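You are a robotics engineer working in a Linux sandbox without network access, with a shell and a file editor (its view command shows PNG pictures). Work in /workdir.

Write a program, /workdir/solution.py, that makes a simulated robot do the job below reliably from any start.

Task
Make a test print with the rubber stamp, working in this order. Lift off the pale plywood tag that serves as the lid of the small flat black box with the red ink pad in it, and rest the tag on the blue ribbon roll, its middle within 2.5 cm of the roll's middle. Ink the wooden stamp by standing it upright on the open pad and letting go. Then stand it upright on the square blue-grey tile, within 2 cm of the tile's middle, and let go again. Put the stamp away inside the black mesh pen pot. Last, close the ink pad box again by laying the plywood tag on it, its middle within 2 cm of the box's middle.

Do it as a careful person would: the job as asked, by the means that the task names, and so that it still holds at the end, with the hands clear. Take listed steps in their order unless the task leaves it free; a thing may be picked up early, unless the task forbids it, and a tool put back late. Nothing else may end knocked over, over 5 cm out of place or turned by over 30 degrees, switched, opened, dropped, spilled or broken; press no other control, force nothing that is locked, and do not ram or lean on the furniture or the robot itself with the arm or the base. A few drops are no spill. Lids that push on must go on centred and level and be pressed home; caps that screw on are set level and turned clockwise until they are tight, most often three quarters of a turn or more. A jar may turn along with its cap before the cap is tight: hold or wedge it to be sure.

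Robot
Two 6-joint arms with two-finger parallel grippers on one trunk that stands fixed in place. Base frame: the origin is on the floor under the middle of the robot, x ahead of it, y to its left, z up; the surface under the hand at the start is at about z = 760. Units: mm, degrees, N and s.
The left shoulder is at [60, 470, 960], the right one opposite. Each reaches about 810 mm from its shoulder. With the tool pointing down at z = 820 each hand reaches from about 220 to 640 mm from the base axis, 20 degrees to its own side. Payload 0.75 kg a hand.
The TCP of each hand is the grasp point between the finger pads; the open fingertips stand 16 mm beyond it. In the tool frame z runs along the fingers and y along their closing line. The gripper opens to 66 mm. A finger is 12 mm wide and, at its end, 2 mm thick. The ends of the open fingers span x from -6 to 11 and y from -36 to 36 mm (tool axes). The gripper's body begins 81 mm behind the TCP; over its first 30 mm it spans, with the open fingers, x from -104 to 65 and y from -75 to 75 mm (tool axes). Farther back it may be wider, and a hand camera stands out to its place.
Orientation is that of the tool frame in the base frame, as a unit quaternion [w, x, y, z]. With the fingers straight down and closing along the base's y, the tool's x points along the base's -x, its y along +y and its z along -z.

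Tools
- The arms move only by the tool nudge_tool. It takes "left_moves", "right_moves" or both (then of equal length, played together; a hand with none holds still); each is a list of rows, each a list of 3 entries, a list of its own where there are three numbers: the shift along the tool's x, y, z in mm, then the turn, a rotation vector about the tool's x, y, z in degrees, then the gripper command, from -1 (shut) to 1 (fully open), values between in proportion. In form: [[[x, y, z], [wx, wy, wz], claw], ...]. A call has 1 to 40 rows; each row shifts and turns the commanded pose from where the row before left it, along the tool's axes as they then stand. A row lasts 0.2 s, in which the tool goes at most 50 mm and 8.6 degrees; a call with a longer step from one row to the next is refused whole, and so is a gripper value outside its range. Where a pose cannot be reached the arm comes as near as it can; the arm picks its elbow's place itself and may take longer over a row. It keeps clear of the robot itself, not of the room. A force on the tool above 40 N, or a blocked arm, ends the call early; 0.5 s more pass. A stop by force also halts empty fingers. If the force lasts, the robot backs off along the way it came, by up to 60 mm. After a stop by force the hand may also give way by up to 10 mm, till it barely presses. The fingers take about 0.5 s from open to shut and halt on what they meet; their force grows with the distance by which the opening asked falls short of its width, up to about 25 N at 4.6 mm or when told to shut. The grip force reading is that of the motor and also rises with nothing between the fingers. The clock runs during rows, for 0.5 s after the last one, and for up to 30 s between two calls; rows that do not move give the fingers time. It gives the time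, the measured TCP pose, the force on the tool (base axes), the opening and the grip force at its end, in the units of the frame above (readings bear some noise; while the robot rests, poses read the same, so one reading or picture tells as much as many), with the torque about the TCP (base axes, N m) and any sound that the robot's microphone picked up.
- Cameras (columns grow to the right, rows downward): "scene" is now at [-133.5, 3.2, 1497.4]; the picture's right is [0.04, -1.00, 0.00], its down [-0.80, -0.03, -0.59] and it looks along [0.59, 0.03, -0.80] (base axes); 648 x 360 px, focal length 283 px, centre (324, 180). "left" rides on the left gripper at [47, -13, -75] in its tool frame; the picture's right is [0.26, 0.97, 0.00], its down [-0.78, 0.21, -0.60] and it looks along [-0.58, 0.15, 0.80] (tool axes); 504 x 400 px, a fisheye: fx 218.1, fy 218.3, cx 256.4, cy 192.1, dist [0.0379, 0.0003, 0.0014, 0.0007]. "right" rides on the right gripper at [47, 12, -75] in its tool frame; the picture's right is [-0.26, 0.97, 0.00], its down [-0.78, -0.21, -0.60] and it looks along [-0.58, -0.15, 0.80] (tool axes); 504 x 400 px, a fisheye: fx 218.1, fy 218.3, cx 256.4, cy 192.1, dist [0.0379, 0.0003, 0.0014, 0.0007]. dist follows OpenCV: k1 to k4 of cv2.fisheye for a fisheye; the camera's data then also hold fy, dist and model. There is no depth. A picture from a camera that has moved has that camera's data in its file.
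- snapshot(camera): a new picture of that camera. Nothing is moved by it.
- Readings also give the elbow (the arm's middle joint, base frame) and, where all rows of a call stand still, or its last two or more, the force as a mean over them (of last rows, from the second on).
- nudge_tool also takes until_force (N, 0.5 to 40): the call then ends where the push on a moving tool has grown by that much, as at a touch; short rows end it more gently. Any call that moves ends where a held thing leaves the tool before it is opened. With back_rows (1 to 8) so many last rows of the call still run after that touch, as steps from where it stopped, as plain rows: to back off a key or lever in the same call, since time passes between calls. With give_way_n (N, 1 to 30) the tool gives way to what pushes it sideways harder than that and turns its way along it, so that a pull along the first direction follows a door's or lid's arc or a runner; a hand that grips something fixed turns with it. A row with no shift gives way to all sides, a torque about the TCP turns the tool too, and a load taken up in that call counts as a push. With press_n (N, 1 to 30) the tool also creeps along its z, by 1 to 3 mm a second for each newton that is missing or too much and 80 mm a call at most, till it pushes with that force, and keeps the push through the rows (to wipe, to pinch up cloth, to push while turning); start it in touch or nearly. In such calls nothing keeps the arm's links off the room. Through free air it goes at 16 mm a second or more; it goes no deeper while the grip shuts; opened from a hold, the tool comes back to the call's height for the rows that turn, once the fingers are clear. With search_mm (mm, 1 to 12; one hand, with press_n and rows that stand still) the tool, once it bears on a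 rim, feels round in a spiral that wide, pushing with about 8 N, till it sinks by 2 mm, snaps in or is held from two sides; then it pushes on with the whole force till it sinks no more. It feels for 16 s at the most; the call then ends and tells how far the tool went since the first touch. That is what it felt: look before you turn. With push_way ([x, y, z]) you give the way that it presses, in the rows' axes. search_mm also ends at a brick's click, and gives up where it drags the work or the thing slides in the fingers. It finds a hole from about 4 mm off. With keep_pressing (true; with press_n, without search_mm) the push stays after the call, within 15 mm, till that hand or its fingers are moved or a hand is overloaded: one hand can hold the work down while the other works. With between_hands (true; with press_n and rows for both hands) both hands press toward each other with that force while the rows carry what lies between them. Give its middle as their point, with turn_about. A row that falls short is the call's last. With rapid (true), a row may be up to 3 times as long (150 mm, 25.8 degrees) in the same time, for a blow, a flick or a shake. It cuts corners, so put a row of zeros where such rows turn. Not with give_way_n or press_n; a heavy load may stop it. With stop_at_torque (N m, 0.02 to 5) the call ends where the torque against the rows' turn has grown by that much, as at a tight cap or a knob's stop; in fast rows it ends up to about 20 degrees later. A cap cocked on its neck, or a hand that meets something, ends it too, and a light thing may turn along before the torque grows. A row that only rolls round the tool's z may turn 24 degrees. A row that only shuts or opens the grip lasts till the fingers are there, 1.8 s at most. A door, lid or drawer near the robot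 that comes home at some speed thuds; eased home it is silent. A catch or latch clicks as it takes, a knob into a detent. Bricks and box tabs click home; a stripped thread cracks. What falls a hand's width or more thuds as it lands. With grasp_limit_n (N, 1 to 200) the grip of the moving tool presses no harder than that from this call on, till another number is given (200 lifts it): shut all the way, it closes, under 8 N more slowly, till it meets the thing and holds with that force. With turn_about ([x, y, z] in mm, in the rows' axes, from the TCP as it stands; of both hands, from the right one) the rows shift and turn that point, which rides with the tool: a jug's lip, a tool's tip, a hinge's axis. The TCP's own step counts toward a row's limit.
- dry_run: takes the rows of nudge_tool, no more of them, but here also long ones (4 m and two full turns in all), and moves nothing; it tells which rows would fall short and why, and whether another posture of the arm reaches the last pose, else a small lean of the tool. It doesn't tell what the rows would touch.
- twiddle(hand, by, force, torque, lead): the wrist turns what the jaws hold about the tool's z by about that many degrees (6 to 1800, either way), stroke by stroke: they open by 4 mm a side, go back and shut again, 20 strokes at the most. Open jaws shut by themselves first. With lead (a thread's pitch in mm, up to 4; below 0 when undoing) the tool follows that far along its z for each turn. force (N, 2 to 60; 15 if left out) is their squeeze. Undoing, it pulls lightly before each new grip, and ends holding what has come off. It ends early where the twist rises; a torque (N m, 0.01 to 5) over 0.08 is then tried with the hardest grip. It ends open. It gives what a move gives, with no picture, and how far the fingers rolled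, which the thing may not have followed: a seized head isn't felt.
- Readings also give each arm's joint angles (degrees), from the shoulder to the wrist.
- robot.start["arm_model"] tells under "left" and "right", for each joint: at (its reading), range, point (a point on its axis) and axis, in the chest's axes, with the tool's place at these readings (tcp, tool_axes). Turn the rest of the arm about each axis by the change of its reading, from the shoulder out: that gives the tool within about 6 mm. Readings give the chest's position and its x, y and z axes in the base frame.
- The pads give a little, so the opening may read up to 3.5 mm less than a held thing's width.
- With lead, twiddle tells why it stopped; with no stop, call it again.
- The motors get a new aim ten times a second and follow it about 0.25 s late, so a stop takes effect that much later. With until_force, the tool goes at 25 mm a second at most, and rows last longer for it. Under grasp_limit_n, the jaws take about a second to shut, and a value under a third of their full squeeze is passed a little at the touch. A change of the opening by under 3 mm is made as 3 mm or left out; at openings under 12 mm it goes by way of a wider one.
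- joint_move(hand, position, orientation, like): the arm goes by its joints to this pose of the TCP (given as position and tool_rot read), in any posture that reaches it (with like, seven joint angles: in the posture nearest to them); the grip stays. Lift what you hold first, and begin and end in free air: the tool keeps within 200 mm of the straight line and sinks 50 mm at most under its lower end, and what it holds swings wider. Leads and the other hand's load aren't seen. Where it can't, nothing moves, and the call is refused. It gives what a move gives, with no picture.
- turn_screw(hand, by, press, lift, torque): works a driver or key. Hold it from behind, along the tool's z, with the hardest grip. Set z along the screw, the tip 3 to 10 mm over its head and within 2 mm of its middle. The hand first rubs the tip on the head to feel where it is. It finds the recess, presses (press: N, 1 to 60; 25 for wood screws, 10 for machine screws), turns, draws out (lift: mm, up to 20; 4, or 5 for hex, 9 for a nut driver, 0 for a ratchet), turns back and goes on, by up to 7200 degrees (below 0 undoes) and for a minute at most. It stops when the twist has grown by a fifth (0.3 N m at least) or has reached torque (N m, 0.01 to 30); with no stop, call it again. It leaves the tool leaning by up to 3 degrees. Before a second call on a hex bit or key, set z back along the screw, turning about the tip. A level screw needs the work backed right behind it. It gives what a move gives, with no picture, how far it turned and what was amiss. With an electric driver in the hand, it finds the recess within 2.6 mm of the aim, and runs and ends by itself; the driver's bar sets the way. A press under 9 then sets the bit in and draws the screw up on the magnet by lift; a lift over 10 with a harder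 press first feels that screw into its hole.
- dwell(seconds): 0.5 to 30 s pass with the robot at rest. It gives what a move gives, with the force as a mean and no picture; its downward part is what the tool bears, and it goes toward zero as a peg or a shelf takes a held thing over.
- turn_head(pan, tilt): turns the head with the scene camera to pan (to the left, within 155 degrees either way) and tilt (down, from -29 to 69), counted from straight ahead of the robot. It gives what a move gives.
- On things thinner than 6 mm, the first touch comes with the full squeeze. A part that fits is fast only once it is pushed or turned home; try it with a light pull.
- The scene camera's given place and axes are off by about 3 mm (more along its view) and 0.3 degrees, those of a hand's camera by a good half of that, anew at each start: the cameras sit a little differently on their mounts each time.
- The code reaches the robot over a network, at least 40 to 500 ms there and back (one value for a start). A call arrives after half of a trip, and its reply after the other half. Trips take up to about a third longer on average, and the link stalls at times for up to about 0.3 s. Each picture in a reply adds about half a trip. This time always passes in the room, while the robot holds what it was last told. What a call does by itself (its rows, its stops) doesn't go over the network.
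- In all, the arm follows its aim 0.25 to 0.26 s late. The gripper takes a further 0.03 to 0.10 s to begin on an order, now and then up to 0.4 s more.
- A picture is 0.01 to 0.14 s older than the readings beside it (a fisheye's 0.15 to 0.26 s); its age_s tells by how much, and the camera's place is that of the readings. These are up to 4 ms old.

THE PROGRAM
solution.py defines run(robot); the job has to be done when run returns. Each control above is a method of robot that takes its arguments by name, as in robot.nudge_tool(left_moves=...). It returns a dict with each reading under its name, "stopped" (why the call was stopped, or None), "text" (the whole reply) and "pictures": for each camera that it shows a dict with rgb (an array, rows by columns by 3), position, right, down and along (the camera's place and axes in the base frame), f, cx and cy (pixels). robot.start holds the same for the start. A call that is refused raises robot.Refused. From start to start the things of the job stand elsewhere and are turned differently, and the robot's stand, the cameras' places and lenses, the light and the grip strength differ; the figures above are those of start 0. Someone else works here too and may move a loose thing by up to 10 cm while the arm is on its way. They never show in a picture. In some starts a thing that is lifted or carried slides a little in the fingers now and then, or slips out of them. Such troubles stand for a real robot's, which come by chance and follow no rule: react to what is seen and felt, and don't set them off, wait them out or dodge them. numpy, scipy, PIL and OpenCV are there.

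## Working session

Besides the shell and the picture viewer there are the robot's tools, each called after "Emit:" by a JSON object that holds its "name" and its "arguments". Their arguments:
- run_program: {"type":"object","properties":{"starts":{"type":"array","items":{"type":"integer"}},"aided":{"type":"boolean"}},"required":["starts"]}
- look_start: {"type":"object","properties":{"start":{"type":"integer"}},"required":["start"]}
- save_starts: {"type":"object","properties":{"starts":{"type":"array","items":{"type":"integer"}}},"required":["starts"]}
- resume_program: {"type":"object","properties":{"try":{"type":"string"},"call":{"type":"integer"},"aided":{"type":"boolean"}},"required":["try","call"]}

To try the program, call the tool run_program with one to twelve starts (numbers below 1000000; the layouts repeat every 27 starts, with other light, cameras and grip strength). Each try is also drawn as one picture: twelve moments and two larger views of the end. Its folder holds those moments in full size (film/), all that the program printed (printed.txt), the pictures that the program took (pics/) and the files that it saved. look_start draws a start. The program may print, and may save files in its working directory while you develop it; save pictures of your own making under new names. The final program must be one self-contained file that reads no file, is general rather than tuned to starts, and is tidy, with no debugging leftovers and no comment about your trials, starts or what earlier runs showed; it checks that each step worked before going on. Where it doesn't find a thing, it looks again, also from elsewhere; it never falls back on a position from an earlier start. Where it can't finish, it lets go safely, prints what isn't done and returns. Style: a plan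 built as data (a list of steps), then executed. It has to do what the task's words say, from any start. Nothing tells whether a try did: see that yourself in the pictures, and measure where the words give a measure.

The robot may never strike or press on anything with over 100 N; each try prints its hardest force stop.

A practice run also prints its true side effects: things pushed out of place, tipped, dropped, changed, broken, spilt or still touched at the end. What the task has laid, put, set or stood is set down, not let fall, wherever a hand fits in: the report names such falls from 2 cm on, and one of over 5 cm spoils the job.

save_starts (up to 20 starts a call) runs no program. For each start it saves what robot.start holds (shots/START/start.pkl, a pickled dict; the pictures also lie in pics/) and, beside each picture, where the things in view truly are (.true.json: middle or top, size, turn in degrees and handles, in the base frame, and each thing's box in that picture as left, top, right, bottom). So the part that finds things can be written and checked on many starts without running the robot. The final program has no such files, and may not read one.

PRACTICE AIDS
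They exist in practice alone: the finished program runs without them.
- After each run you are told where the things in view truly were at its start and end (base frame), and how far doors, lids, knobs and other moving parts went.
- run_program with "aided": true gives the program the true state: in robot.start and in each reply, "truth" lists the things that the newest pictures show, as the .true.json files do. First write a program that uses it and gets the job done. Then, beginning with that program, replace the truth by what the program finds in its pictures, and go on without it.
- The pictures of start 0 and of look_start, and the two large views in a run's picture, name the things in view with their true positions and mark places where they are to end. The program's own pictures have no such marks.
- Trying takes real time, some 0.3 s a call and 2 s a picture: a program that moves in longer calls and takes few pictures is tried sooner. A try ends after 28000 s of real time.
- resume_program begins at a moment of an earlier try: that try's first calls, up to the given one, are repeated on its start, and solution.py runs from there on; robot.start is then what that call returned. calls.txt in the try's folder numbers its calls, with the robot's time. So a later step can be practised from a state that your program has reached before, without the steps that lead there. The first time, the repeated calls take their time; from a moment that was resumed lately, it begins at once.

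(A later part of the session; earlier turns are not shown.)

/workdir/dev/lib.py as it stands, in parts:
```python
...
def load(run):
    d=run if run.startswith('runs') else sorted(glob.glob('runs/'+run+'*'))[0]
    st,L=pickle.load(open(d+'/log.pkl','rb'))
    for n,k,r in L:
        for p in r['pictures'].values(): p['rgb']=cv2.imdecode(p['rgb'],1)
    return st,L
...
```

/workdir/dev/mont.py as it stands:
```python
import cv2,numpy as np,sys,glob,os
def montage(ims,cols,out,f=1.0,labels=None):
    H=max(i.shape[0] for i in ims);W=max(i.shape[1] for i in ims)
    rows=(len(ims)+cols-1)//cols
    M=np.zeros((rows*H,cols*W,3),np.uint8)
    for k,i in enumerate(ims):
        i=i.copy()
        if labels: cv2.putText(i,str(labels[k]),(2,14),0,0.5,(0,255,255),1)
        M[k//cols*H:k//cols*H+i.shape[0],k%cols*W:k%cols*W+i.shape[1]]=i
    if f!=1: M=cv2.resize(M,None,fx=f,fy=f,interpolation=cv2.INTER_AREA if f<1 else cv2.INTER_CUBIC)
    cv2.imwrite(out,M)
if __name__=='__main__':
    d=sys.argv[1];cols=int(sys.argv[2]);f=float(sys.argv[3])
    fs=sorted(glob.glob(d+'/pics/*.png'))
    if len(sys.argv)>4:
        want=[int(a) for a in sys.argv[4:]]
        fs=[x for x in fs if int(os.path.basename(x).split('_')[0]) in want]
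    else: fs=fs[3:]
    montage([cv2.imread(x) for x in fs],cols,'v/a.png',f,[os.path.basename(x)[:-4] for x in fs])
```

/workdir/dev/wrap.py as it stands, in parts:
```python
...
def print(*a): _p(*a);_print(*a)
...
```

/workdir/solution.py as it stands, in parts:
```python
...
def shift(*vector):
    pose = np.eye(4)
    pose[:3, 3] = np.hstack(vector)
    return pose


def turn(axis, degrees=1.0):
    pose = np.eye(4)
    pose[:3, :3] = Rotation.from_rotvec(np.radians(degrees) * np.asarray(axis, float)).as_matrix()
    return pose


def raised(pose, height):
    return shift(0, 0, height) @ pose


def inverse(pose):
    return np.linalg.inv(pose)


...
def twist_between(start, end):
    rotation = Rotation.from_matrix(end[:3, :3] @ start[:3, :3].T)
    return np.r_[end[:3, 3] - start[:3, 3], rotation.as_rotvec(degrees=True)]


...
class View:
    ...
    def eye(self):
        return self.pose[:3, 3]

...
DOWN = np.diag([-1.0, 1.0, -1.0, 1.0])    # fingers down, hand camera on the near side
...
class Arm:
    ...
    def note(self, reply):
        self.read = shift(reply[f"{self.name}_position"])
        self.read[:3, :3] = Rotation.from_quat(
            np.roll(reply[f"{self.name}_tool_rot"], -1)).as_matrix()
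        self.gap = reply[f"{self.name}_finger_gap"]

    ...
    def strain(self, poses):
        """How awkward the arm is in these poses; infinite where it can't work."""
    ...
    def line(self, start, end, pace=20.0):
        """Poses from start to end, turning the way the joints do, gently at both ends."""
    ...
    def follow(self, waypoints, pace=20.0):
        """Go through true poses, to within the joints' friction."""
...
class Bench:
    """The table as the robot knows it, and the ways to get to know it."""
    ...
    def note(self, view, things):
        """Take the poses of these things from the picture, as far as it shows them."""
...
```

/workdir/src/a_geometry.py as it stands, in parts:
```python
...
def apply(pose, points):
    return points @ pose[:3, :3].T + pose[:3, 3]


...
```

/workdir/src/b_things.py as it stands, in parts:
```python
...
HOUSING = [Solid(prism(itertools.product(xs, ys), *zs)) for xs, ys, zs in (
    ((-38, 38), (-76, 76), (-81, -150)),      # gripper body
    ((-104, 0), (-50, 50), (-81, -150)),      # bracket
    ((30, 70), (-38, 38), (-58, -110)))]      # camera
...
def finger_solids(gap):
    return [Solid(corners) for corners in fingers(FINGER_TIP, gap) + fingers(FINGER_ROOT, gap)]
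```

```bash
cd /workdir && python - <<'E'
exec(open('dev/lib.py').read())
for d in sorted(glob.glob('runs/*')):
    try: st,L=pickle.load(open(d+'/log.pkl','rb'))
    except Exception: continue
    o=[(i,[v for kk,v in r.items() if 'out of reach' in kk][0][-95:]) for i,(n,k,r) in enumerate(L,1) if 'out of reach' in r['text']]
    if o: print(d,len(o),o[:3])
E
awk -F'[][]' '$2>=40' runs/013_start48/dbg.txt | cut -c1-200 | head -90
```

```text
runs/013_start47 1 [(46, 'row 18 (row 18: joint 5 at its end (1 is at the shoulder); short by 4.0 mm and 2.0 degrees)')]
runs/013_start48 37 [(85, "row 3 (row 3: the arm would meet the robot's body; short by 9.0 mm and 0.0 degrees)"), (86, "row 1 (row 1: the arm would meet the robot's body; short by 4.0 mm and 0.0 degrees)"), (88, "row 1 (row 1: the arm would meet the robot's body; short by 4.0 mm and 0.0 degrees)")]
[42]   lower [-1.3 -1.9  0.2  0.3 -0.3 -0.3] lead [ 0.1 -1.7  5.3]
[43]  look right stamp ink :40/105 stam:140/176 x1 err [17.1 12.8  2.  -0.3 -2.1  0.8] [ 381.3 -115.7  760. ] y89 l0
[44]   grip 0 24.2 [ 380.6 -115.6  818.6]
[45] (practice: dropping the stamp from 82 mm at [ 365. -123.])
[48] Setback: the stamp slipped out of the fingers
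[49]   grip 25.0 25.5 [ 382.6 -110.   892.8]
[50] handnote ink  [463.   67.3 760. ] y-0 l0 | stam? 
[52] survey ribb? [293.1  55.5 760. ] y-1 l0 | tile [574.2   3.1 760. ] y78 l0 | pen  [376.7 275.5 760. ] y2 l0 | tag [294.3  55.5 785. ] y-16 l0 | stam [ 318.1 -159.3  788.5] y46 l71
[52] PLAN right stamp -> None cost 45.7 grasp [-1.5  0.  43.3] lean 40 [305.  -75.  790.2] y-14 l71
[54]  look right stamp ink :10/120 stam:133/185 x1 err [16.8  6.9 -2.2  0.1 -3.9  1.1] [ 318.7 -152.2  788.5] y52 l71
[56]   lower [ 0.6  1.  11.1  0.9 -0.6 -0.3] lead [3.1 2.8 6.8]
[57]  look right stamp stam:177/189 x1 err [18.4  7.2 -4.   0.1 -3.5  1. ] [ 317.8 -152.4  788.5] y52 l71
[62]   lower [ 0.2  0.7 -1.8  0.8 -0.7 -0.1] lead [3.6 4.4 6.3]
[63]  look right stamp stam:133/190 x1 err [18.5  8.2 -1.8  1.8 -4.   1. ] [ 317.7 -153.   788.5] y51 l71
[64]   grip 0 24.2 [ 292.3 -183.4  775. ]
[67]  load stam:105/121 gap 24.2 grasp [ 1.3  0.1 43. ] z [37.4 -0.3 43.4]
[67]  look right None ribb:23/23 tag:58/61 x1 err [ 14.6   5.1 -13.6   0.3  -3.3   1.2] 
[70]   lower [ 0.5  0.6  5.7  0.7 -0.7  0. ] lead [2.2 2.9 7.3]
[71]  load stam:105/121 gap 24.2 grasp [ 1.4  0.1 43. ] z [37.4 -0.3 43.4]
[71]  look right None ribb:26/27 tag:44/44 x1 err [ 14.8   5.3 -11.5   0.5  -3.1   1.2] 
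[75]   lower [-0.2 -0.9 -2.   0.7 -0.6 -0.1] lead [1.9 2.  5.8]
[76]   grip 39.0 39.2 [265.8 -66.1 772.8]
[78]  look right stamp ribb:17/17 tag:82/85 stam:188/190 x1 err [13.4  6.9 -7.3 -1.5 -3.   1.2] [307.6 -80.7 790.2] y-19 l71
[80] survey ribb? [293.2  57.8 760. ] y-2 l0 | tile [574.2   3.1 760. ] y78 l0 | pen  [376.7 275.5 760. ] y2 l0 | tag [294.1  58.6 785. ] y-13 l0 | ink  [444.1  55.1 760. ] y-1 l0
[80] PLAN right stamp -> None cost 13.7 grasp [-4.9  0.  56. ] lean 70 [355.  -25.  771.7] y90 l28
[83]  look right stamp ribb:15/15 ink :179/274 tag:92/97 stam:167/175 x1 err [13.  11.6  1.3  0.1 -2.3  1.1] [307.2 -83.6 790.2] y-19 l71
[86]   lower [-2.3  1.2 28.   0.6 -0.6 -0.1] lead [-2.9  4.5 38. ]
[87]  look right stamp ribb:8/8 ink :174/306 tag:76/80 stam:161/186 x1 err [13.9 12.7  1.3 -0.1 -2.1  1.2] [306.8 -83.1 790.2] y-20 l71
[88]   lower [-1.   0.9 47.5  0.5 -0.5  0.9] lead [-3.8  5.3 62.5]
[89]  look right stamp ribb:9/9 ink :202/304 tag:78/81 stam:147/185 x1 err [13.2 11.8  2.5 -0.1 -1.9  1.2] [306.5 -83.9 790.2] y-20 l71
[93]   lower [ 0.6  3.4 28.8  0.6 -0.4  1. ] lead [-3.2  7.1 80.8]
[94]  look right stamp ribb:6/6 ink :203/306 tag:73/77 stam:160/187 x1 err [13.4 11.7  2.2  0.1 -2.   1.2] [306.5 -83.8 790.2] y-20 l71
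[95]   lower [ 0.9  3.3 48.1  0.8 -0.5  0.8] lead [ -2.4  10.  105.5]
[96]  look right stamp ribb:6/6 ink :203/306 tag:74/77 stam:157/187 x1 err [13.3 11.6  2.   0.2 -2.   1.1] [306.5 -83.8 790.2] y-20 l71
[100]   lower [ 0.1  1.1 29.1  0.9 -0.4  0.7] lead [ -1.3  11.3 124.5]
[101]  look right stamp ribb:6/6 ink :195/306 tag:74/77 stam:163/187 x1 err [13.7 11.9  2.3 -0.  -1.9  1.2] [306.6 -83.7 790.2] y-20 l71
[102]   lower [ 0.6  1.  48.4  0.5 -0.4  0.9] lead [ -0.8  12.1 148.6]
[103]  look right stamp ribb:6/6 ink :201/305 tag:75/78 stam:159/187 x1 err [13.5 11.8  2.3  0.1 -1.9  1.1] [306.6 -83.7 790.2] y-20 l71
[107]   lower [-0.9  0.4 29.1  0.7 -0.5  0.5] lead [ -1.8  12.4 166.7]
[108]  look right stamp ribb:6/6 ink :202/303 tag:74/78 stam:156/187 x1 err [13.6 11.8  2.1  0.1 -2.   1.1] [306.4 -84.  790.2] y-20 l71
[109]   lower [-1.  -0.  48.6  0.6 -0.6  1. ] lead [ -2.6  12.3 191.4]
[110]  look right stamp ribb:7/7 ink :203/303 tag:76/79 stam:158/187 x1 err [13.6 12.1  2.1  0.1 -2.   1.1] [306.4 -83.9 790.2] y-20 l71
[111] Setback: the fingers don't get to the stamp
[114] survey ribb? [292.2  56.  760. ] y-0 l0 | tile [574.2   3.1 760. ] y78 l0 | pen  [376.7 275.5 760. ] y2 l0 | tag [295.8  58.5 785.1] y-15 l0 | ink  [445.3  57.9 759.9] y-1 l0
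[114] PLAN left stamp -> None cost 13.8 grasp [-7.3  0.  49.4] lean 70 [305.  -25.  771.7] y-150 l28
[116]  look left stamp ribb:64/64 ink :66/131 tag:170/177 stam:146/158 x1 err [23.4 20.7 -1.7  1.4  2.6  1.4] [303.6 -83.4 790.3] y-21 l71
[118]   lower [-1.2  1.1 12.7  0.4 -0.5  0.3] lead [-0.3  3.4  4.2]
[119] handnote stam [ 402.  -107.7  773. ] y-115 l90
[119]  look left stamp ribb:1/57 ink :24/47 tag:32/122 stam:79/167 x5 err [0. 0. 0. 0. 0. 0.] [ 402.  -107.7  773. ] y-115 l90
[119] Setback: the stamp is not where it was
[121] survey ribb? [293.5  56.6 760. ] y0 l0 | tile [574.2   3.1 760. ] y78 l0 | pen  [376.7 275.5 760. ] y2 l0 | tag [295.   56.8 785.1] y-15 l0 | ink  [442.8  52.7 759.8] y-2 l0
[121] PLAN left stamp -> ink pad box cost 4.9 grasp [ 0.   7.2 52. ] lean 50 [ 0.  0. 15.] y-15 l0
[123] handnote stam? 
[123]  look left stamp tile:22/26 ink :233/366 tag:17/21 stam:0/178 x5 err [0. 0. 0. 0. 0. 0.] 
[123] Setback: the stamp is not where it was
[125] survey ribb? [293.5  56.6 760. ] y0 l0 | tile [574.2   3.1 760. ] y78 l0 | pen  [376.7 275.5 760. ] y2 l0 | tag [295.   56.8 785.1] y-15 l0 | ink  [442.8  52.7 759.8] y-2 l0 | stam [281.7 -78.  
[125] PLAN left stamp -> ink pad box cost 0.3 grasp [-1.6  1.6 57.5] lean 10 [ 0.  0. 15.] y180 l0
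[127] handnote stam [296.8 -95.2 788.5] y-20 l71
[127]  look left stamp ribb:9/35 ink :285/300 tag:69/72 stam:34/124 x5 err [0. 0. 0. 0. 0. 0.] [296.8 -95.2 788.5] y-20 l71
[127] Setback: the stamp is not where it was
[129] survey ribb? [293.5  56.6 760. ] y0 l0 | tile [574.2   3.1 760. ] y78 l0 | pen  [376.7 275.5 760. ] y2 l0 | tag [295.   56.8 785.1] y-15 l0 | ink  [442.8  52.7 759.8] y-2 l0
[129] PLAN left stamp -> None cost 13.8 grasp [-7.3  0.  49.4] lean 70 [305.  -25.  771.7] y-150 l28
[131]  look left stamp ribb:62/62 ink :63/105 tag:172/177 stam:144/163 x5 err [19.1 18.3 -2.4  1.4  2.5  0.5] [301.1 -86.1 788.5] y-22 l71
[133]   lower [-0.7  1.9 13.6  0.7 -0.5 -0.1] lead [0.1 4.6 6.5]
[134]  look left stamp ribb:29/55 ink :21/55 tag:111/128 stam:124/167 x1 err [20.5 19.1 -2.3  1.4  2.   0.6] [301.  -85.2 788.5] y-22 l71
[135]   lower [ 1.   1.3 33.7  0.6 -1.   0.2] lead [ 1.   5.7 29.2]
[136]  look left stamp ribb:29/54 ink :23/57 tag:112/128 stam:131/167 x1 err [20.  19.  -2.2  1.4  1.8  0.7] [300.8 -85.3 788.5] y-22 l71
[141]   lower [ 1.4 -2.3 17.7 -0.2 -1.1  0.6] lead [ 4.  -1.  47.2]
[142]  look left stamp ribb:39/51 ink :26/74 tag:120/124 stam:143/169 x1 err [19.9 18.9 -2.6  1.4  1.9  0.8] [300.8 -85.1 788.5] y-22 l71
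[143]   lower [ 1.  -2.2 36.5 -0.2 -1.   0.4] lead [ 4.9 -2.9 71.4]
[144]  look left stamp ribb:37/52 ink :29/70 tag:120/124 stam:144/169 x1 err [20.3 18.9 -2.3  1.4  1.8  0.9] [300.9 -85.  788.5] y-22 l71
[149]   lower [ 1.2 -1.7 16.4 -0.2 -0.9  0.6] lead [ 8.7 -4.3 87.6]
[150]  look left stamp ribb:31/53 ink :25/61 tag:123/126 stam:137/169 x1 err [20.4 18.9 -2.3  1.4  2.1  0.9] [301.5 -85.2 788.6] y-22 l71
[151]   lower [ 0.7 -1.6 36.  -0.2 -0.6  0.6] lead [  9.3  -5.7 112.3]
[152]  look left stamp ribb:30/52 ink :24/59 tag:122/125 stam:130/169 x1 err [20.8 19.1 -2.2  1.4  2.1  0.9] [301.9 -85.  788.6] y-22 l71
[157]   lower [ 0.2  0.  16.  -0.4 -0.7  0.3] lead [  8.8  -5.4 127.7]
[158]  look left stamp ribb:27/53 ink :25/58 tag:123/126 stam:128/167 x1 err [20.9 19.1 -2.4  1.4  1.8  1. ] [301.3 -84.7 788.6] y-22 l71
[159]   lower [ 0.9 -0.2 35.6 -0.3 -1.1  0.6] lead [  9.6  -5.5 152.3]
[160]  look left stamp ribb:27/53 ink :25/58 tag:122/128 stam:126/167 x1 err [20.4 18.9 -2.6  1.3  1.5  1. ] [300.9 -85.  788.6] y-21 l71
[161] Setback: the fingers don't get to the stamp
[163] survey ribb? [290.2  54.5 760. ] y-1 l0 | tile [574.2   3.1 760. ] y78 l0 | pen  [376.7 275.5 760. ] y2 l0 | tag [292.9  54.  785.1] y-14 l0 | ink  [442.   48.6 759.8] y-3 l0
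[163] PLAN right stamp -> None cost 13.7 grasp [-4.9  0.  56. ] lean 70 [355.  -25.  771.7] y90 l28
[166]  look right stamp stam:107/124 x1 err [10.2 11.9  3.8 -0.2 -1.8  1. ] [302.8 -84.8 788.6] y-19 l71
[176]   lower [ 0.2 -0.1 32.6  0.5 -0.4  0.9] lead [ -0.7  12.7 228.8]
[177]  look right stamp ribb:8/8 ink :200/304 tag:74/78 stam:153/187 x1 err [ 9.6  9.3  0.7  0.3 -2.   0.5] [302.5 -87.2 788.6] y-21 l71
[178]   lower [-0.6 -2.  48.8  1.1 -0.7  2. ] lead [ -1.2  10.9 253.1]
[179]  look right stamp ribb:8/8 ink :201/304 tag:77/79 stam:150/187 x1 err [ 9.9  9.4 -0.4  0.4 -2.1  0.4] [302.4 -87.  788.6] y-21 l71
[183]   lower [-0.8  0.2 27.4  1.1 -0.6  2.2] lead [ -3.2  11.6 270.6]
[184]  look right stamp ribb:9/9 ink :202/304 tag:77/81 stam:158/187 x1 err [ 9.6  9.5  0.3  0.3 -2.1  0.4] [302.5 -87.1 788.6] y-21 l71
[185]   lower [-1.1  0.4 47.9  1.  -0.6  2.1] lead [ -4.2  11.9 295.4]
```

View /workdir/runs/013_start48/film.png

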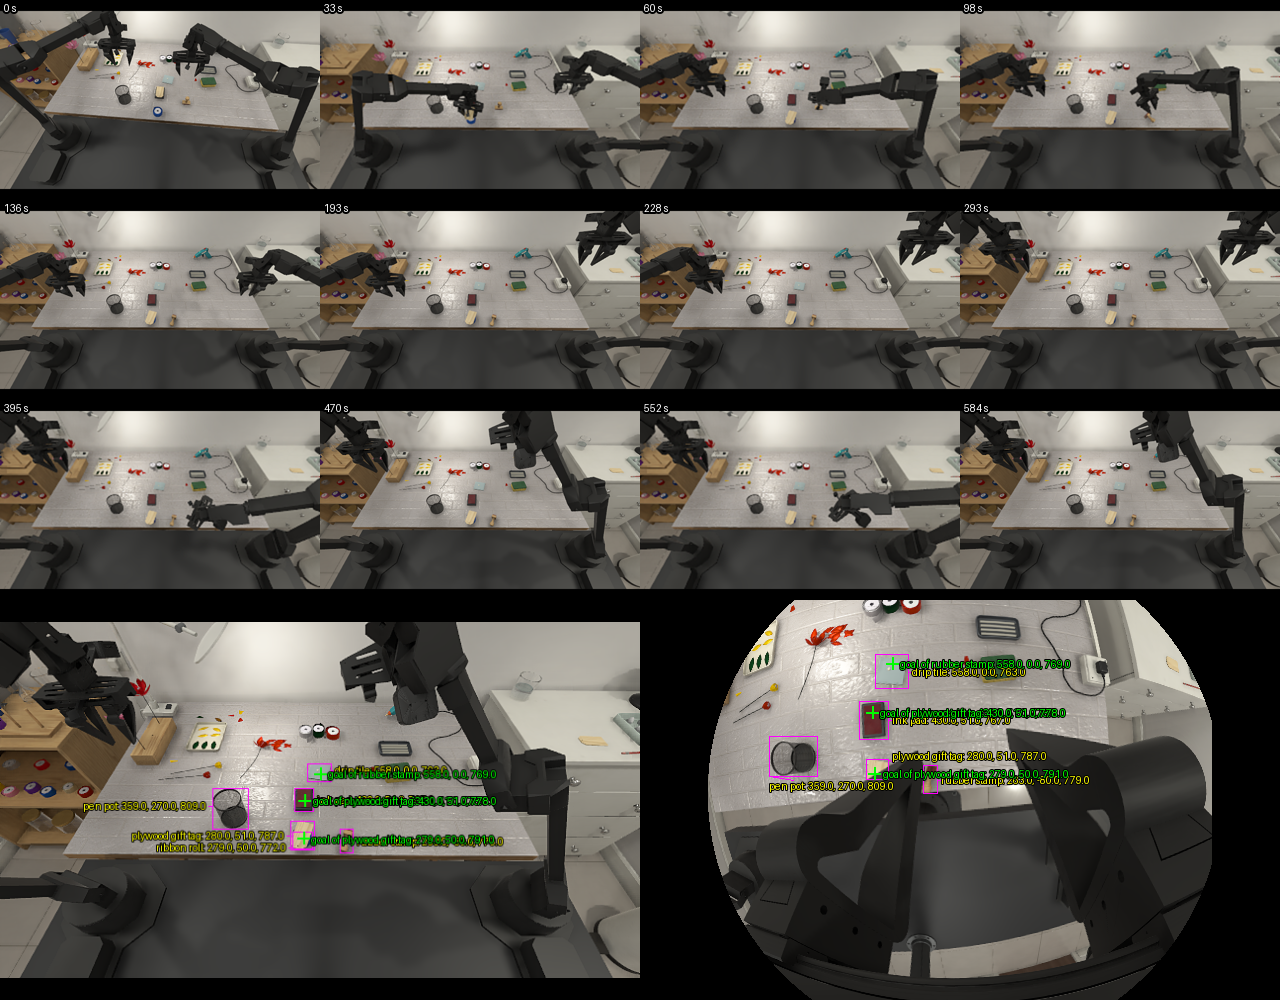

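```bash
cd /workdir && python - <<'E'
import glob
s='\n\n\n'.join(open(f).read().strip('\n') for f in sorted(glob.glob('src/*.py')))+'\n'
s+='''
def run(robot):
    import pickle
    bench=Bench(robot);R=np.random.default_rng(1);out=[]
    for arm in bench.arms: arm.follow([arm.parking])
    for arm in bench.arms:
        n=0
        while n<260:
            T=shift(R.uniform(200,360),R.uniform(-350,350),R.uniform(765,930))@turn(Z,R.uniform(-100,100))@turn(Y,-R.uniform(0,53))@turn(Z,R.uniform(-180,180))@DOWN
            w=T[:3,3]-arm.hand*T[:3,2]
            if not np.isfinite(arm.strain(T)) or w[0]>190: continue
            rows=[];sent=arm.sent
            for P in arm.line(sent,T)[::-4][::-1]:
                st=twist_between(np.eye(4),inverse(sent)@P);sent=P
                rows.append([st[:3].tolist(),st[3:].tolist(),1])
            try: r=robot.dry_run(**{arm.name+'_moves':rows})
            except robot.Refused as e: print(e);continue
            n+=1;out.append((arm.name,T,w,len(rows),{k:v for k,v in r.items() if k not in('pictures','truth')}))
    pickle.dump(out,open('probe.pkl','wb'));print(out[0][4],bench.arms[0].hand)
'''
open('solution.py','w').write(s)
E
```

```text
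(no output)
```

Emit:
{"name": "run_program", "arguments": {"starts": [0], "aided": true}}

```text
start 0: the program ran to its end; ended at 68 s after 522 calls; force stops 0; side effects: none; picture: runs/014_start0/film.png
truly, at the start (base frame, mm): plywood gift tag middle [430.0, -100.0, 776.0], turned 0.0 degrees; ribbon roll middle [288.0, 43.0, 772.0], turned 159.0 degrees; rubber stamp middle [397.0, -252.0, 792.0], turned -90.0 degrees; ink pad middle [430.0, -100.0, 767.0], turned 0.0 degrees; drip tile middle [493.0, -249.0, 763.0], turned -180.0 degrees; pen pot middle [300.0, 149.0, 809.0], turned -162.0 degrees; ribbon end middle [261.0, 35.0, 773.0], its own corners [[261.0, 53.0, 760.0], [267.0, 17.0, 760.0], [268.0, 17.0, 785.0], [261.0, 53.0, 785.0]], 18% lying open; ribbon offcut middle [576.0, -348.0, 761.0], its own corners [[560.0, -338.0, 762.0], [566.0, -358.0, 762.0], [590.0, -353.0, 761.0], [588.0, -345.0, 761.0]], 100% lying open; sponge middle [545.0, -430.0, 776.0]; hot glue stick middle [658.0, -445.0, 767.0], turned 0.0 degrees; hot glue stick middle [672.0, -445.0, 767.0], turned 0.0 degrees; glue stick tray middle [680.0, -445.0, 768.0], turned -90.0 degrees; hot glue stick middle [686.0, -445.0, 767.0], turned 0.0 degrees; flower heart middle [526.0, 329.0, 766.0], turned -7.0 degrees; ribbon flower middle [618.0, 94.0, 775.0], turned -90.0 degrees
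truly, at the end (base frame, mm): plywood gift tag middle [430.0, -100.0, 776.0], turned 0.0 degrees; ribbon roll middle [288.0, 43.0, 772.0], turned 159.0 degrees; rubber stamp middle [397.0, -252.0, 792.0], turned -90.0 degrees; ink pad middle [430.0, -100.0, 767.0], turned 0.0 degrees; drip tile middle [493.0, -249.0, 763.0], turned -180.0 degrees; pen pot middle [300.0, 149.0, 809.0], turned -162.0 degrees; glued petal middle [597.0, 485.0, 965.0], its own corners [[600.0, 493.0, 958.0], [593.0, 493.0, 977.0], [593.0, 477.0, 977.0], [600.0, 477.0, 958.0]], 44% lying open; glued petal middle [605.0, 511.0, 954.0], its own corners [[615.0, 508.0, 949.0], [608.0, 523.0, 962.0], [593.0, 516.0, 962.0], [600.0, 501.0, 949.0]], 83% lying open; glued petal middle [616.0, 505.0, 966.0], its own corners [[624.0, 502.0, 959.0], [623.0, 508.0, 979.0], [607.0, 508.0, 978.0], [608.0, 501.0, 958.0]], 39% lying open; sponge middle [545.0, -430.0, 776.0]; flower heart middle [526.0, 329.0, 766.0], turned -7.0 degrees; finished flower middle [621.0, 485.0, 868.0], turned -90.0 degrees; glued petal middle [636.0, 485.0, 967.0], its own corners [[633.0, 477.0, 959.0], [639.0, 477.0, 979.0], [638.0, 493.0, 979.0], [633.0, 493.0, 959.0]], 38% lying open; ribbon offcut middle [576.0, -348.0, 761.0], its own corners [[560.0, -338.0, 762.0], [566.0, -358.0, 762.0], [590.0, -353.0, 761.0], [588.0, -345.0, 761.0]], 100% lying open; flower heart middle [566.0, 298.0, 766.0], turned 0.0 degrees; hot glue stick middle [658.0, -445.0, 767.0], turned 0.0 degrees
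{'stopped': None, 'text': 'every row is in reach', 'every row is in reach': ''} 199.71987883032574
```

```bash
cd /workdir && python - <<'E'
exec(open('dev/lib.py').read())
import matplotlib
E
cd /workdir && python - <<'E'
exec(open('dev/lib.py').read())
import re,collections
out=pickle.load(open('runs/014_start0/probe.pkl','rb'))
C=collections.Counter(re.sub(r'-?[\d.]+','#',o[4]['text'])[:150] for o in out)
for l,c in C.most_common(8): print(c,l)
bad=[o for o in out if 'every row' not in o[4]['text']]
print(bad[0][4]['text'])
im=np.full((500,1600,3),255,np.uint8)
for n,T,w,k,r in out:
    ok='every row' in r['text'];body='body' in r['text']
    col=(0,160,0) if ok else (0,0,255) if body else (255,0,0)
    s=1 if n=='left' else -1
    cv2.circle(im,(int(800-w[1]*s*1.5),int(450-w[0]*2)),3,col,-1)
for x in range(0,200,50): cv2.line(im,(0,450-2*x),(1600,450-2*x),(200,200,200))
for y in range(-500,501,100): cv2.line(im,(800-int(y*1.5),0),(800-int(y*1.5),500),(200,200,200))
cv2.imwrite('v/a.png',im)
E
```

```text
350 every row is in reach
41 left hand would fall short: row #, # (row #: the arm would meet the robot's body; short by # mm and # degrees; no clear posture reaches the last pose 
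35 right hand would fall short: row #, # (row #: the arm would meet the robot's body; short by # mm and # degrees; no clear posture reaches the last pose
31 right hand would fall short: row # (row #: the arm would meet the robot's body; short by # mm and # degrees; no clear posture reaches the last pose fr
29 left hand would fall short: row # (row #: the arm would meet the robot's body; short by # mm and # degrees; no clear posture reaches the last pose fro
14 right hand would fall short: row #, #, # (row #: the arm would meet the robot's body; short by # mm and # degrees; no clear posture reaches the last p
11 left hand would fall short: row #, #, # (row #: the arm would meet the robot's body; short by # mm and # degrees; no clear posture reaches the last po
4 left hand would fall short: row #, #, #, # (row #: the arm would meet the robot's body; short by # mm and # degrees; no clear posture reaches the last
left hand would fall short: row 5, 6 (row 5: the arm would meet the robot's body; short by 73.0 mm and 17.0 degrees; no clear posture reaches the last pose from here)Traceback (most recent call last):
  File "<stdin>", line 2, in <module>
ModuleNotFoundError: No module named 'matplotlib'
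```

View /workdir/v/a.png

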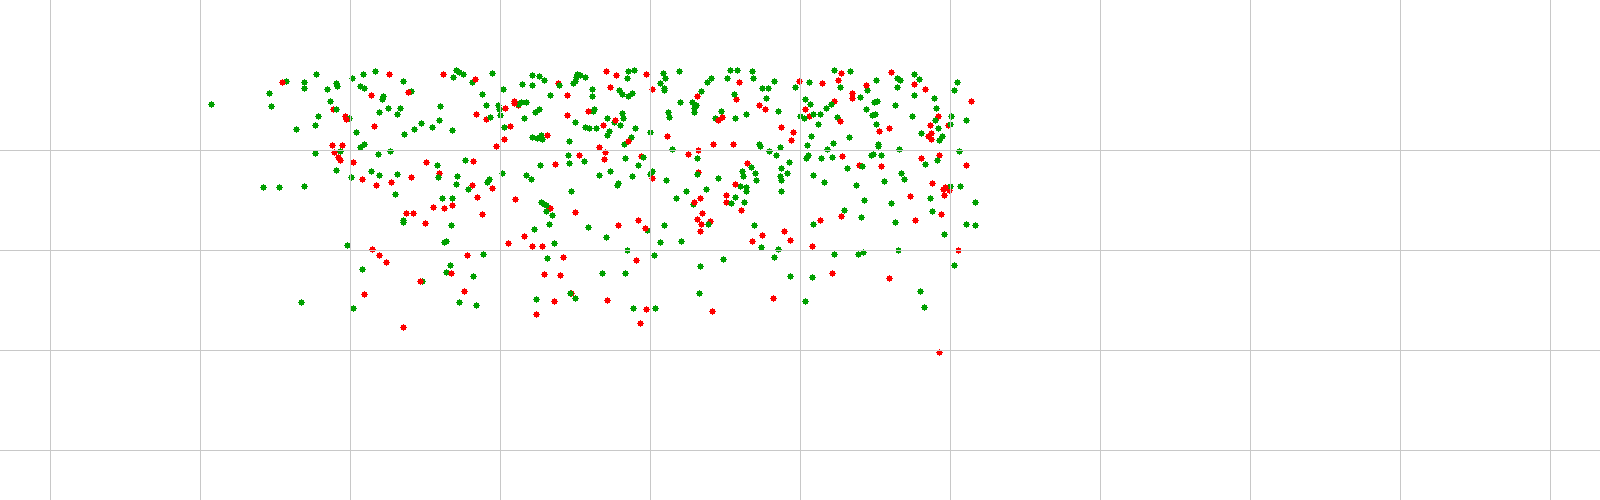

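```bash
cd /workdir && python - <<'E'
exec(open('dev/lib.py').read())
import re,collections
out=pickle.load(open('runs/014_start0/probe.pkl','rb'))
im=np.full((900,1500,3),255,np.uint8)
H=np.vstack([s.corners for s in HOUSING])
for n,T,w,k,r in out:
    ok='every row' in r['text']
    col=(0,160,0) if ok else (0,0,255)
    P=apply(T,H);p=P[P[:,2].argmin()]
    for j,q in enumerate((T[:3,3],w,p)):
        cv2.circle(im,(int(j*500+q[0]*1.3),int(900-(q[2]-700)*2)),3,col,-1)
for z in range(700,1150,50): cv2.line(im,(0,900-(z-700)*2),(1500,900-(z-700)*2),(200,200,200))
for j in range(3):
  for x in range(0,351,50): cv2.line(im,(int(j*500+x*1.3),0),(int(j*500+x*1.3),900),(200,200,200) if x else (0,0,0))
cv2.imwrite('v/a.png',im)
E
```

```text
(no output)
```

View /workdir/v/a.png

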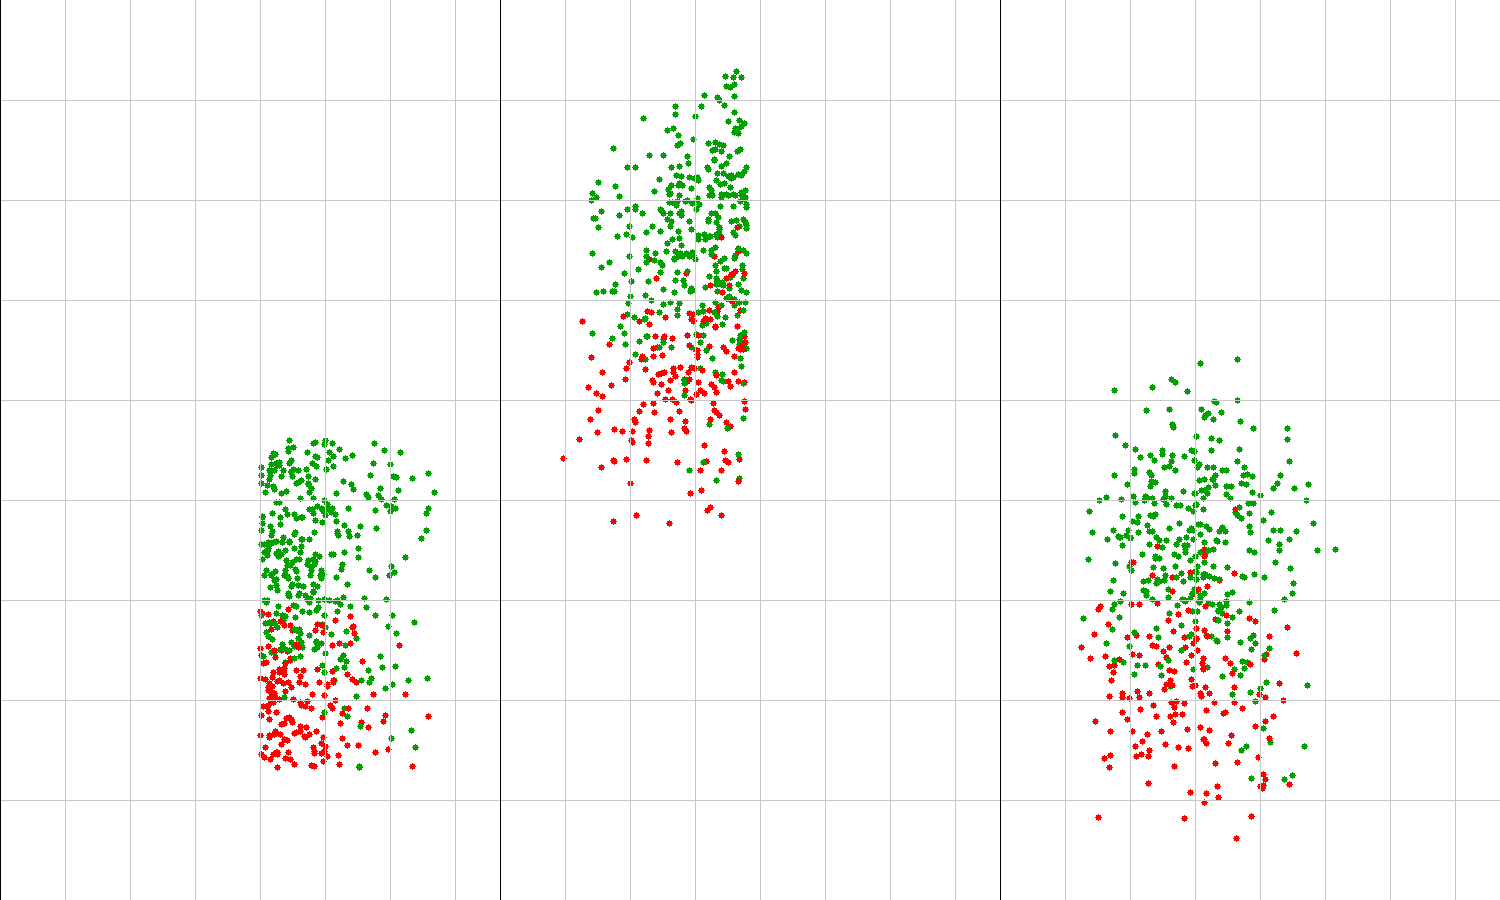

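```bash
cd /workdir && python - <<'E'
exec(open('dev/lib.py').read())
from scipy.optimize import differential_evolution
out=pickle.load(open('runs/014_start0/probe.pkl','rb'))
T=np.array([o[1] for o in out]);ok=np.array(['every row' in o[4]['text'] for o in out])
def d(p,n):
    X0,Z0=p[:2];r=[]
    for i in range(n):
        cx,cz,R=p[2+3*i:5+3*i]
        c=T[:,:3,:3]@np.array([cx,0,cz])+T[:,:3,3]
        r.append(np.hypot(np.maximum(c[:,0]-X0,0),np.maximum(c[:,2]-Z0,0))-R)
    return np.min(r,0)
for n in (1,2):
  for seed in (0,1):
    f=lambda p:(1/(1+np.exp(np.clip(d(p,n)*np.where(ok,1,-1)/2,-30,30)))).sum()
    res=differential_evolution(f,[(50,260),(680,800)]+[(-60,60),(-200,20),(0,150)]*n,seed=seed,maxiter=300,tol=1e-4)
    D=d(res.x,n);print(n,res.x.round(1),res.fun,((D>0)!=ok).sum(),'max blocked',D[~ok].max(),'min ok',D[ok].min())
E
```

```text
1 [139.  782.4  -2.5 -88.2 126.5] 41.00754742904857 38 max blocked 29.959492229151607 min ok -30.088653036258265
1 [139.  782.4  -2.5 -88.2 126.5] 41.00754743040443 38 max blocked 29.959327885334574 min ok -30.088959190471698
2 [ 147.1  800.   -60.  -121.    79.7    0.5  -83.2  106.4] 35.72873758445998 30 max blocked 26.55990638496617 min ok -26.69999693687903
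2 [ 147.1  800.   -60.  -121.    79.7    0.5  -83.2  106.4] 35.72873758519887 30 max blocked 26.560013443448383 min ok -26.70001317576056
```

```bash
cd /workdir && python - <<'E'
exec(open('dev/lib.py').read())
from scipy.optimize import differential_evolution
out=pickle.load(open('runs/014_start0/probe.pkl','rb'))
T=np.array([o[1] for o in out]);ok=np.array(['every row' in o[4]['text'] for o in out])
def run(name,d,b):
    f=lambda p:(1/(1+np.exp(np.clip(d(p)*np.where(ok,1,-1)/2,-30,30)))).sum()
    res=differential_evolution(f,b,seed=0,maxiter=150,tol=1e-4)
    D=d(res.x);print(name,res.x.round(1),round(res.fun,1),((D>0)!=ok).sum(),'max blocked',D[~ok].max().round(),'min ok',D[ok].min().round());return D
def pts(P): return np.einsum('nij,kj->nki',T[:,:3,:3],P)+T[:,None,:3,3]
def caps(p):
    c=pts(np.array([[0,0,z] for z in np.linspace(p[2],p[3],8)]))
    return (np.hypot(np.maximum(c[...,0]-p[0],0),np.maximum(c[...,2]-p[1],0))-p[4]).min(1)
D=run('capsule',caps,[(50,260),(680,830),(-250,-50),(-100,30),(0,150)])
def box(p):
    c=pts(np.array([[x,y,z] for x in np.linspace(p[2],p[3],3) for y in np.linspace(-p[4],p[4],3) for z in np.linspace(-200,p[5],8)]))
    return np.maximum(c[...,0]-p[0],c[...,2]-p[1]).min(1)
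D=run('box',box,[(50,300),(680,900),(-120,0),(0,100),(0,100),(-100,30)])
H=np.vstack([s.corners for s in HOUSING+finger_solids(66)])
c0=pts(H)
D=run('hand',lambda p:(np.hypot(np.maximum(c0[...,0]-p[0],0),np.maximum(c0[...,2]-p[1],0))-p[2]).min(1),[(50,300),(680,900),(0,100)])
for i in np.where((D>0)!=ok)[0][:40]: print(ok[i],D[i].round(),out[i][0],T[i,:3,3].round(),T[i,:3,2],T[i,:3,0])
E
```

```text
capsule [143.3 791.8 -96.2 -83.4 115.2] 41.4 40 max blocked 27.0 min ok -31.0
box [212.7 880.6  -7.4   0.   11.4 -71.7] 40.6 34 max blocked 28.0 min ok -19.0
hand [152.  711.3 100. ] 36.5 34 max blocked 21.0 min ok -39.0
False 10.0 left [270. 260. 828.] [ 0.76  0.01 -0.65] [0.06 1.   0.08]
True -24.0 left [314. 260. 810.] [ 0.63  0.41 -0.65] [0.38 0.58 0.73]
True -0.0 left [219. 178. 819.] [ 0.21 -0.17 -0.96] [ 0.63 -0.73  0.27]
True -10.0 left [296. 310. 806.] [ 0.68  0.32 -0.66] [-0.73  0.38 -0.56]
True -5.0 left [211.  50. 824.] [ 0.15 -0.44 -0.88] [-0.98 -0.15 -0.09]
False 7.0 left [202. -43. 843.] [ 0.44 -0.15 -0.89] [ 0.21 -0.94  0.26]
True -39.0 left [277. 147. 767.] [ 0.66  0.15 -0.74] [-0.74 -0.1  -0.67]
False 6.0 left [216. 205. 839.] [ 0.48  0.19 -0.86] [ 0.43 -0.9   0.03]
True -5.0 left [265. 306. 816.] [ 0.62  0.32 -0.72] [-0.78  0.12 -0.61]
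True -13.0 left [219. 310. 801.] [ 0.19 -0.02 -0.98] [-0.92  0.34 -0.19]
True -25.0 left [278.  86. 787.] [ 0.56  0.56 -0.62] [-0.66 -0.16 -0.74]
True -13.0 left [329. 303. 811.] [ 0.77  0.12 -0.63] [0.29 0.8  0.52]
True -1.0 left [265.  36. 796.] [ 0.4   0.09 -0.91] [-0.36  0.93 -0.06]
False 14.0 left [279. 285. 819.] [ 0.63 -0.13 -0.76] [-0.11  0.96 -0.26]
False 13.0 left [200. 112. 844.] [ 0.69  0.03 -0.73] [ 0.58 -0.62  0.53]
False 16.0 left [222.  60. 845.] [ 0.64 -0.24 -0.73] [0.52 0.84 0.18]
False 1.0 right [273. 201. 833.] [ 0.53  0.55 -0.65] [0.55 0.35 0.75]
False 1.0 right [ 229. -335.  826.] [ 0.34 -0.26 -0.91] [-0.32 -0.94  0.15]
False 4.0 right [ 243. -209.  835.] [ 0.73 -0.26 -0.63] [0.45 0.88 0.17]
False 21.0 right [ 271. -198.  836.] [ 0.73 -0.04 -0.68] [0.09 1.   0.03]
True -4.0 right [258. -93. 849.] [ 0.73 -0.32 -0.61] [0.68 0.26 0.68]
True -11.0 right [ 317. -231.  785.] [ 0.66 -0.41 -0.63] [-0.75 -0.37 -0.55]
False 11.0 right [207.   3. 843.] [ 0.12 -0.21 -0.97] [-0.31 -0.94  0.16]
False 2.0 right [ 245. -180.  815.] [ 0.38  0.18 -0.91] [0.09 0.97 0.23]
False 8.0 right [ 209. -318.  835.] [ 0.19 -0.03 -0.98] [-0.74  0.65 -0.17]
False 5.0 right [ 224. -282.  837.] [ 0.7  -0.14 -0.7 ] [ 0.66 -0.26  0.71]
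True -17.0 right [ 319. -150.  776.] [ 0.68  0.   -0.73] [-0.28  0.93 -0.26]
False 8.0 right [ 261. -273.  828.] [ 0.67 -0.29 -0.68] [0.53 0.83 0.18]
False 7.0 right [ 268. -290.  813.] [ 0.58  0.07 -0.81] [ 0.02 -1.   -0.08]
False 11.0 right [ 249. -262.  834.] [ 0.66 -0.25 -0.71] [-0.6  -0.75 -0.29]
False 10.0 right [244.  54. 838.] [ 0.68  0.32 -0.66] [-0.05 -0.88 -0.48]
True -1.0 right [293.  35. 822.] [ 0.76 -0.03 -0.65] [-0.59 -0.48 -0.65]
True -28.0 right [ 301. -183.  781.] [ 0.72 -0.02 -0.69] [ 0.23 -0.93  0.27]
False 6.0 right [ 272. -158.  810.] [ 0.62 -0.05 -0.78] [-0.46 -0.83 -0.31]
```

```bash
cd /workdir && python - <<'E'
exec(open('dev/lib.py').read())
from scipy.optimize import differential_evolution
out=pickle.load(open('runs/014_start0/probe.pkl','rb'))
T=np.array([o[1] for o in out]);ok=np.array(['every row' in o[4]['text'] for o in out])
def run(name,d,b,seed=0):
    f=lambda p:(1/(1+np.exp(np.clip(d(p)*np.where(ok,1,-1)/2,-30,30)))).sum()
    res=differential_evolution(f,b,seed=seed,maxiter=400,tol=1e-4,popsize=20)
    D=d(res.x);print(name,res.x.round(1),round(res.fun,1),((D>0)!=ok).sum(),'max blocked',D[~ok].max().round(),'min ok',D[ok].min().round());return D
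def pts(P): return np.einsum('nij,kj->nki',T[:,:3,:3],np.array(P))+T[:,None,:3,3]
def dist(c,p): return np.hypot(np.maximum(c[...,0]-p[0],0),np.maximum(c[...,2]-p[1],0))
def two(p):
    return (dist(pts([[p[2],s*p[3],p[4]] for s in (-1,0,1)]),p)-p[5]).min(1)
run('two',two,[(50,260),(680,830),(-60,60),(0,120),(-200,20),(0,150)])
def four(p):
    return np.minimum(two(p),(dist(pts([[p[6],s*p[7],p[8]] for s in (-1,1)]),p)-p[9]).min(1))
for s in (0,1): run('four',four,[(50,260),(680,830),(-60,60),(0,120),(-200,20),(0,150),(-110,60),(0,120),(-200,20),(0,150)],s)
E
```

```text
two [117.4 736.8  -1.2  25.3 -56.9 150. ] 33.9 31 max blocked 39.0 min ok -10.0
four [ 108.   741.7    3.8   39.   -49.6  139.2 -102.     0.  -147.7  127.7] 21.0 16 max blocked 14.0 min ok -11.0
four [ 109.3  748.6  -60.     0.  -147.5  150.     3.6   39.2  -53.8  134.4] 22.6 19 max blocked 15.0 min ok -13.0
```

```bash
cd /workdir && python - <<'E'
import glob
s='\n\n\n'.join(open(f).read().strip('\n') for f in sorted(glob.glob('src/*.py')))+'\n'
s+='''
def run(robot):
    np.set_printoptions(suppress=True,precision=1)
    bench=Bench(robot)
    for arm in bench.arms: arm.follow([arm.parking])
    arm=bench.arms[1];A=shift(350,-330,900)@DOWN
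    def probe(t):
        arm.follow([raised(A,60)]);arm.follow([A]);print(t,twist_between(arm.aim,arm.read))
    probe('before')
    B=shift(200,-330,880)@turn(Y,-35)@DOWN
    for mode in ('read','joint','joint'):
        arm.follow([B]);arm.follow([raised(B,-80)])
        r=robot.dwell(seconds=.5);arm.note(r);print('short',twist_between(arm.aim,arm.read))
        if mode=='joint':
            try:
                t=r['clock']
                r=robot.joint_move(hand='right',position=r['right_position'],orientation=r['right_tool_rot'],like=r['right_joint angles'])
                print(r['clock']-t,r['stopped'],np.array(r['right_position'])-arm.read[:3,3],[k for k in r if 'right_' not in k and 'left_' not in k])
            except robot.Refused as e: print('refused',e)
        arm.aim=arm.sent=arm.read
        arm.follow([B]);probe(mode)
'''
open('solution.py','w').write(s)
E
```

```text
(no output)
```

Emit:
{"name": "run_program", "arguments": {"starts": [1], "aided": true}}

```text
start 1: the program ran to its end; ended at 60 s after 24 calls; force stops 0; side effects: none; picture: runs/015_start1/film.png
truly, at the start (base frame, mm): plywood gift tag middle [430.0, -50.0, 776.0], turned 0.0 degrees; ribbon roll middle [260.0, 37.0, 772.0], turned -167.0 degrees; rubber stamp middle [273.0, -156.0, 792.0], turned -90.0 degrees; ink pad middle [430.0, -50.0, 767.0], turned 0.0 degrees; drip tile middle [410.0, -278.0, 763.0], turned 90.0 degrees; pen pot middle [422.0, 104.0, 809.0], turned -2.0 degrees; ribbon end middle [242.0, 15.0, 773.0], its own corners [[232.0, 31.0, 760.0], [257.0, 4.0, 760.0], [257.0, 4.0, 785.0], [232.0, 31.0, 785.0]], 18% lying open; ribbon flower middle [618.0, 144.0, 775.0], turned -90.0 degrees; flower heart middle [526.0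, 379.0, 766.0], turned -7.0 degrees; flower heart middle [566.0, 348.0, 766.0], turned 0.0 degrees; ribbon petal middle [675.0, 61.0, 762.0], its own corners [[674.0, 73.0, 761.0], [667.0, 55.0, 762.0], [679.0, 53.0, 761.0], [684.0, 66.0, 761.0]], 100% lying open
truly, at the end (base frame, mm): plywood gift tag middle [430.0, -50.0, 776.0], turned 0.0 degrees; ribbon roll middle [260.0, 37.0, 772.0], turned -167.0 degrees; rubber stamp middle [273.0, -156.0, 792.0], turned -90.0 degrees; ink pad middle [430.0, -50.0, 767.0], turned 0.0 degrees; drip tile middle [410.0, -278.0, 763.0], turned 90.0 degrees; pen pot middle [422.0, 104.0, 809.0], turned -2.0 degrees; sponge middle [545.0, -380.0, 776.0]; ribbon offcut middle [576.0, -299.0, 761.0], its own corners [[560.0, -289.0, 762.0], [565.0, -308.0, 762.0], [590.0, -303.0, 761.0], [588.0, -295.0, 761.0]], 100% lying open; flower heart middle [526.0, 379.0, 766.0], turned -7.0 degrees; glued petal middle [615.0, 516.0, 966.0], its own corners [[607.0, 519.0, 958.0], [606.0, 513.0, 978.0], [623.0, 512.0, 979.0], [624.0, 518.0, 959.0]], 40% lying open; hot glue stick middle [658.0, -395.0, 767.0], turned 0.0 degrees; hot glue stick middle [672.0, -395.0, 767.0], turned 0.0 degrees; glue stick tray middle [680.0, -395.0, 768.0], turned -90.0 degrees; finished flower middle [621.0, 535.0, 868.0], turned -90.0 degrees; hot glue stick middle [686.0, -395.0, 767.0], turned 0.0 degrees; glued petal middle [636.0, 535.0, 967.0], its own corners [[633.0, 527.0, 959.0], [639.0, 527.0, 979.0], [638.0, 543.0, 979.0], [633.0, 543.0, 959.0]], 38% lying open
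before [ 1.2  1.4  6.7  0.7 -0.5  0.1]
short [ 2.8  4.1 47.7  1.4 -3.3 -0.7]
read [-0.3  0.   0.5 -0.5 -0.   0.2]
short [-0.3 -1.5 51.7  0.4 -2.8 -0.7]
0.8999999999999986 None [-0.1 -0.2 -0.1] ['stopped', 'text', 'clock', 'chest position', 'chest axes', 'head pan, tilt', 'truth', 'pictures']
joint [ 0.2  0.3  0.6 -0.2  0.2  0.2]
short [ 0.6 -0.2 50.3  0.4 -2.7 -0.8]
0.9000000000000057 None [-0.1 -0.2 -0.1] ['stopped', 'text', 'clock', 'chest position', 'chest axes', 'head pan, tilt', 'truth', 'pictures']
joint [ 0.2  0.7  1.1  0.  -0.   0.1]
```

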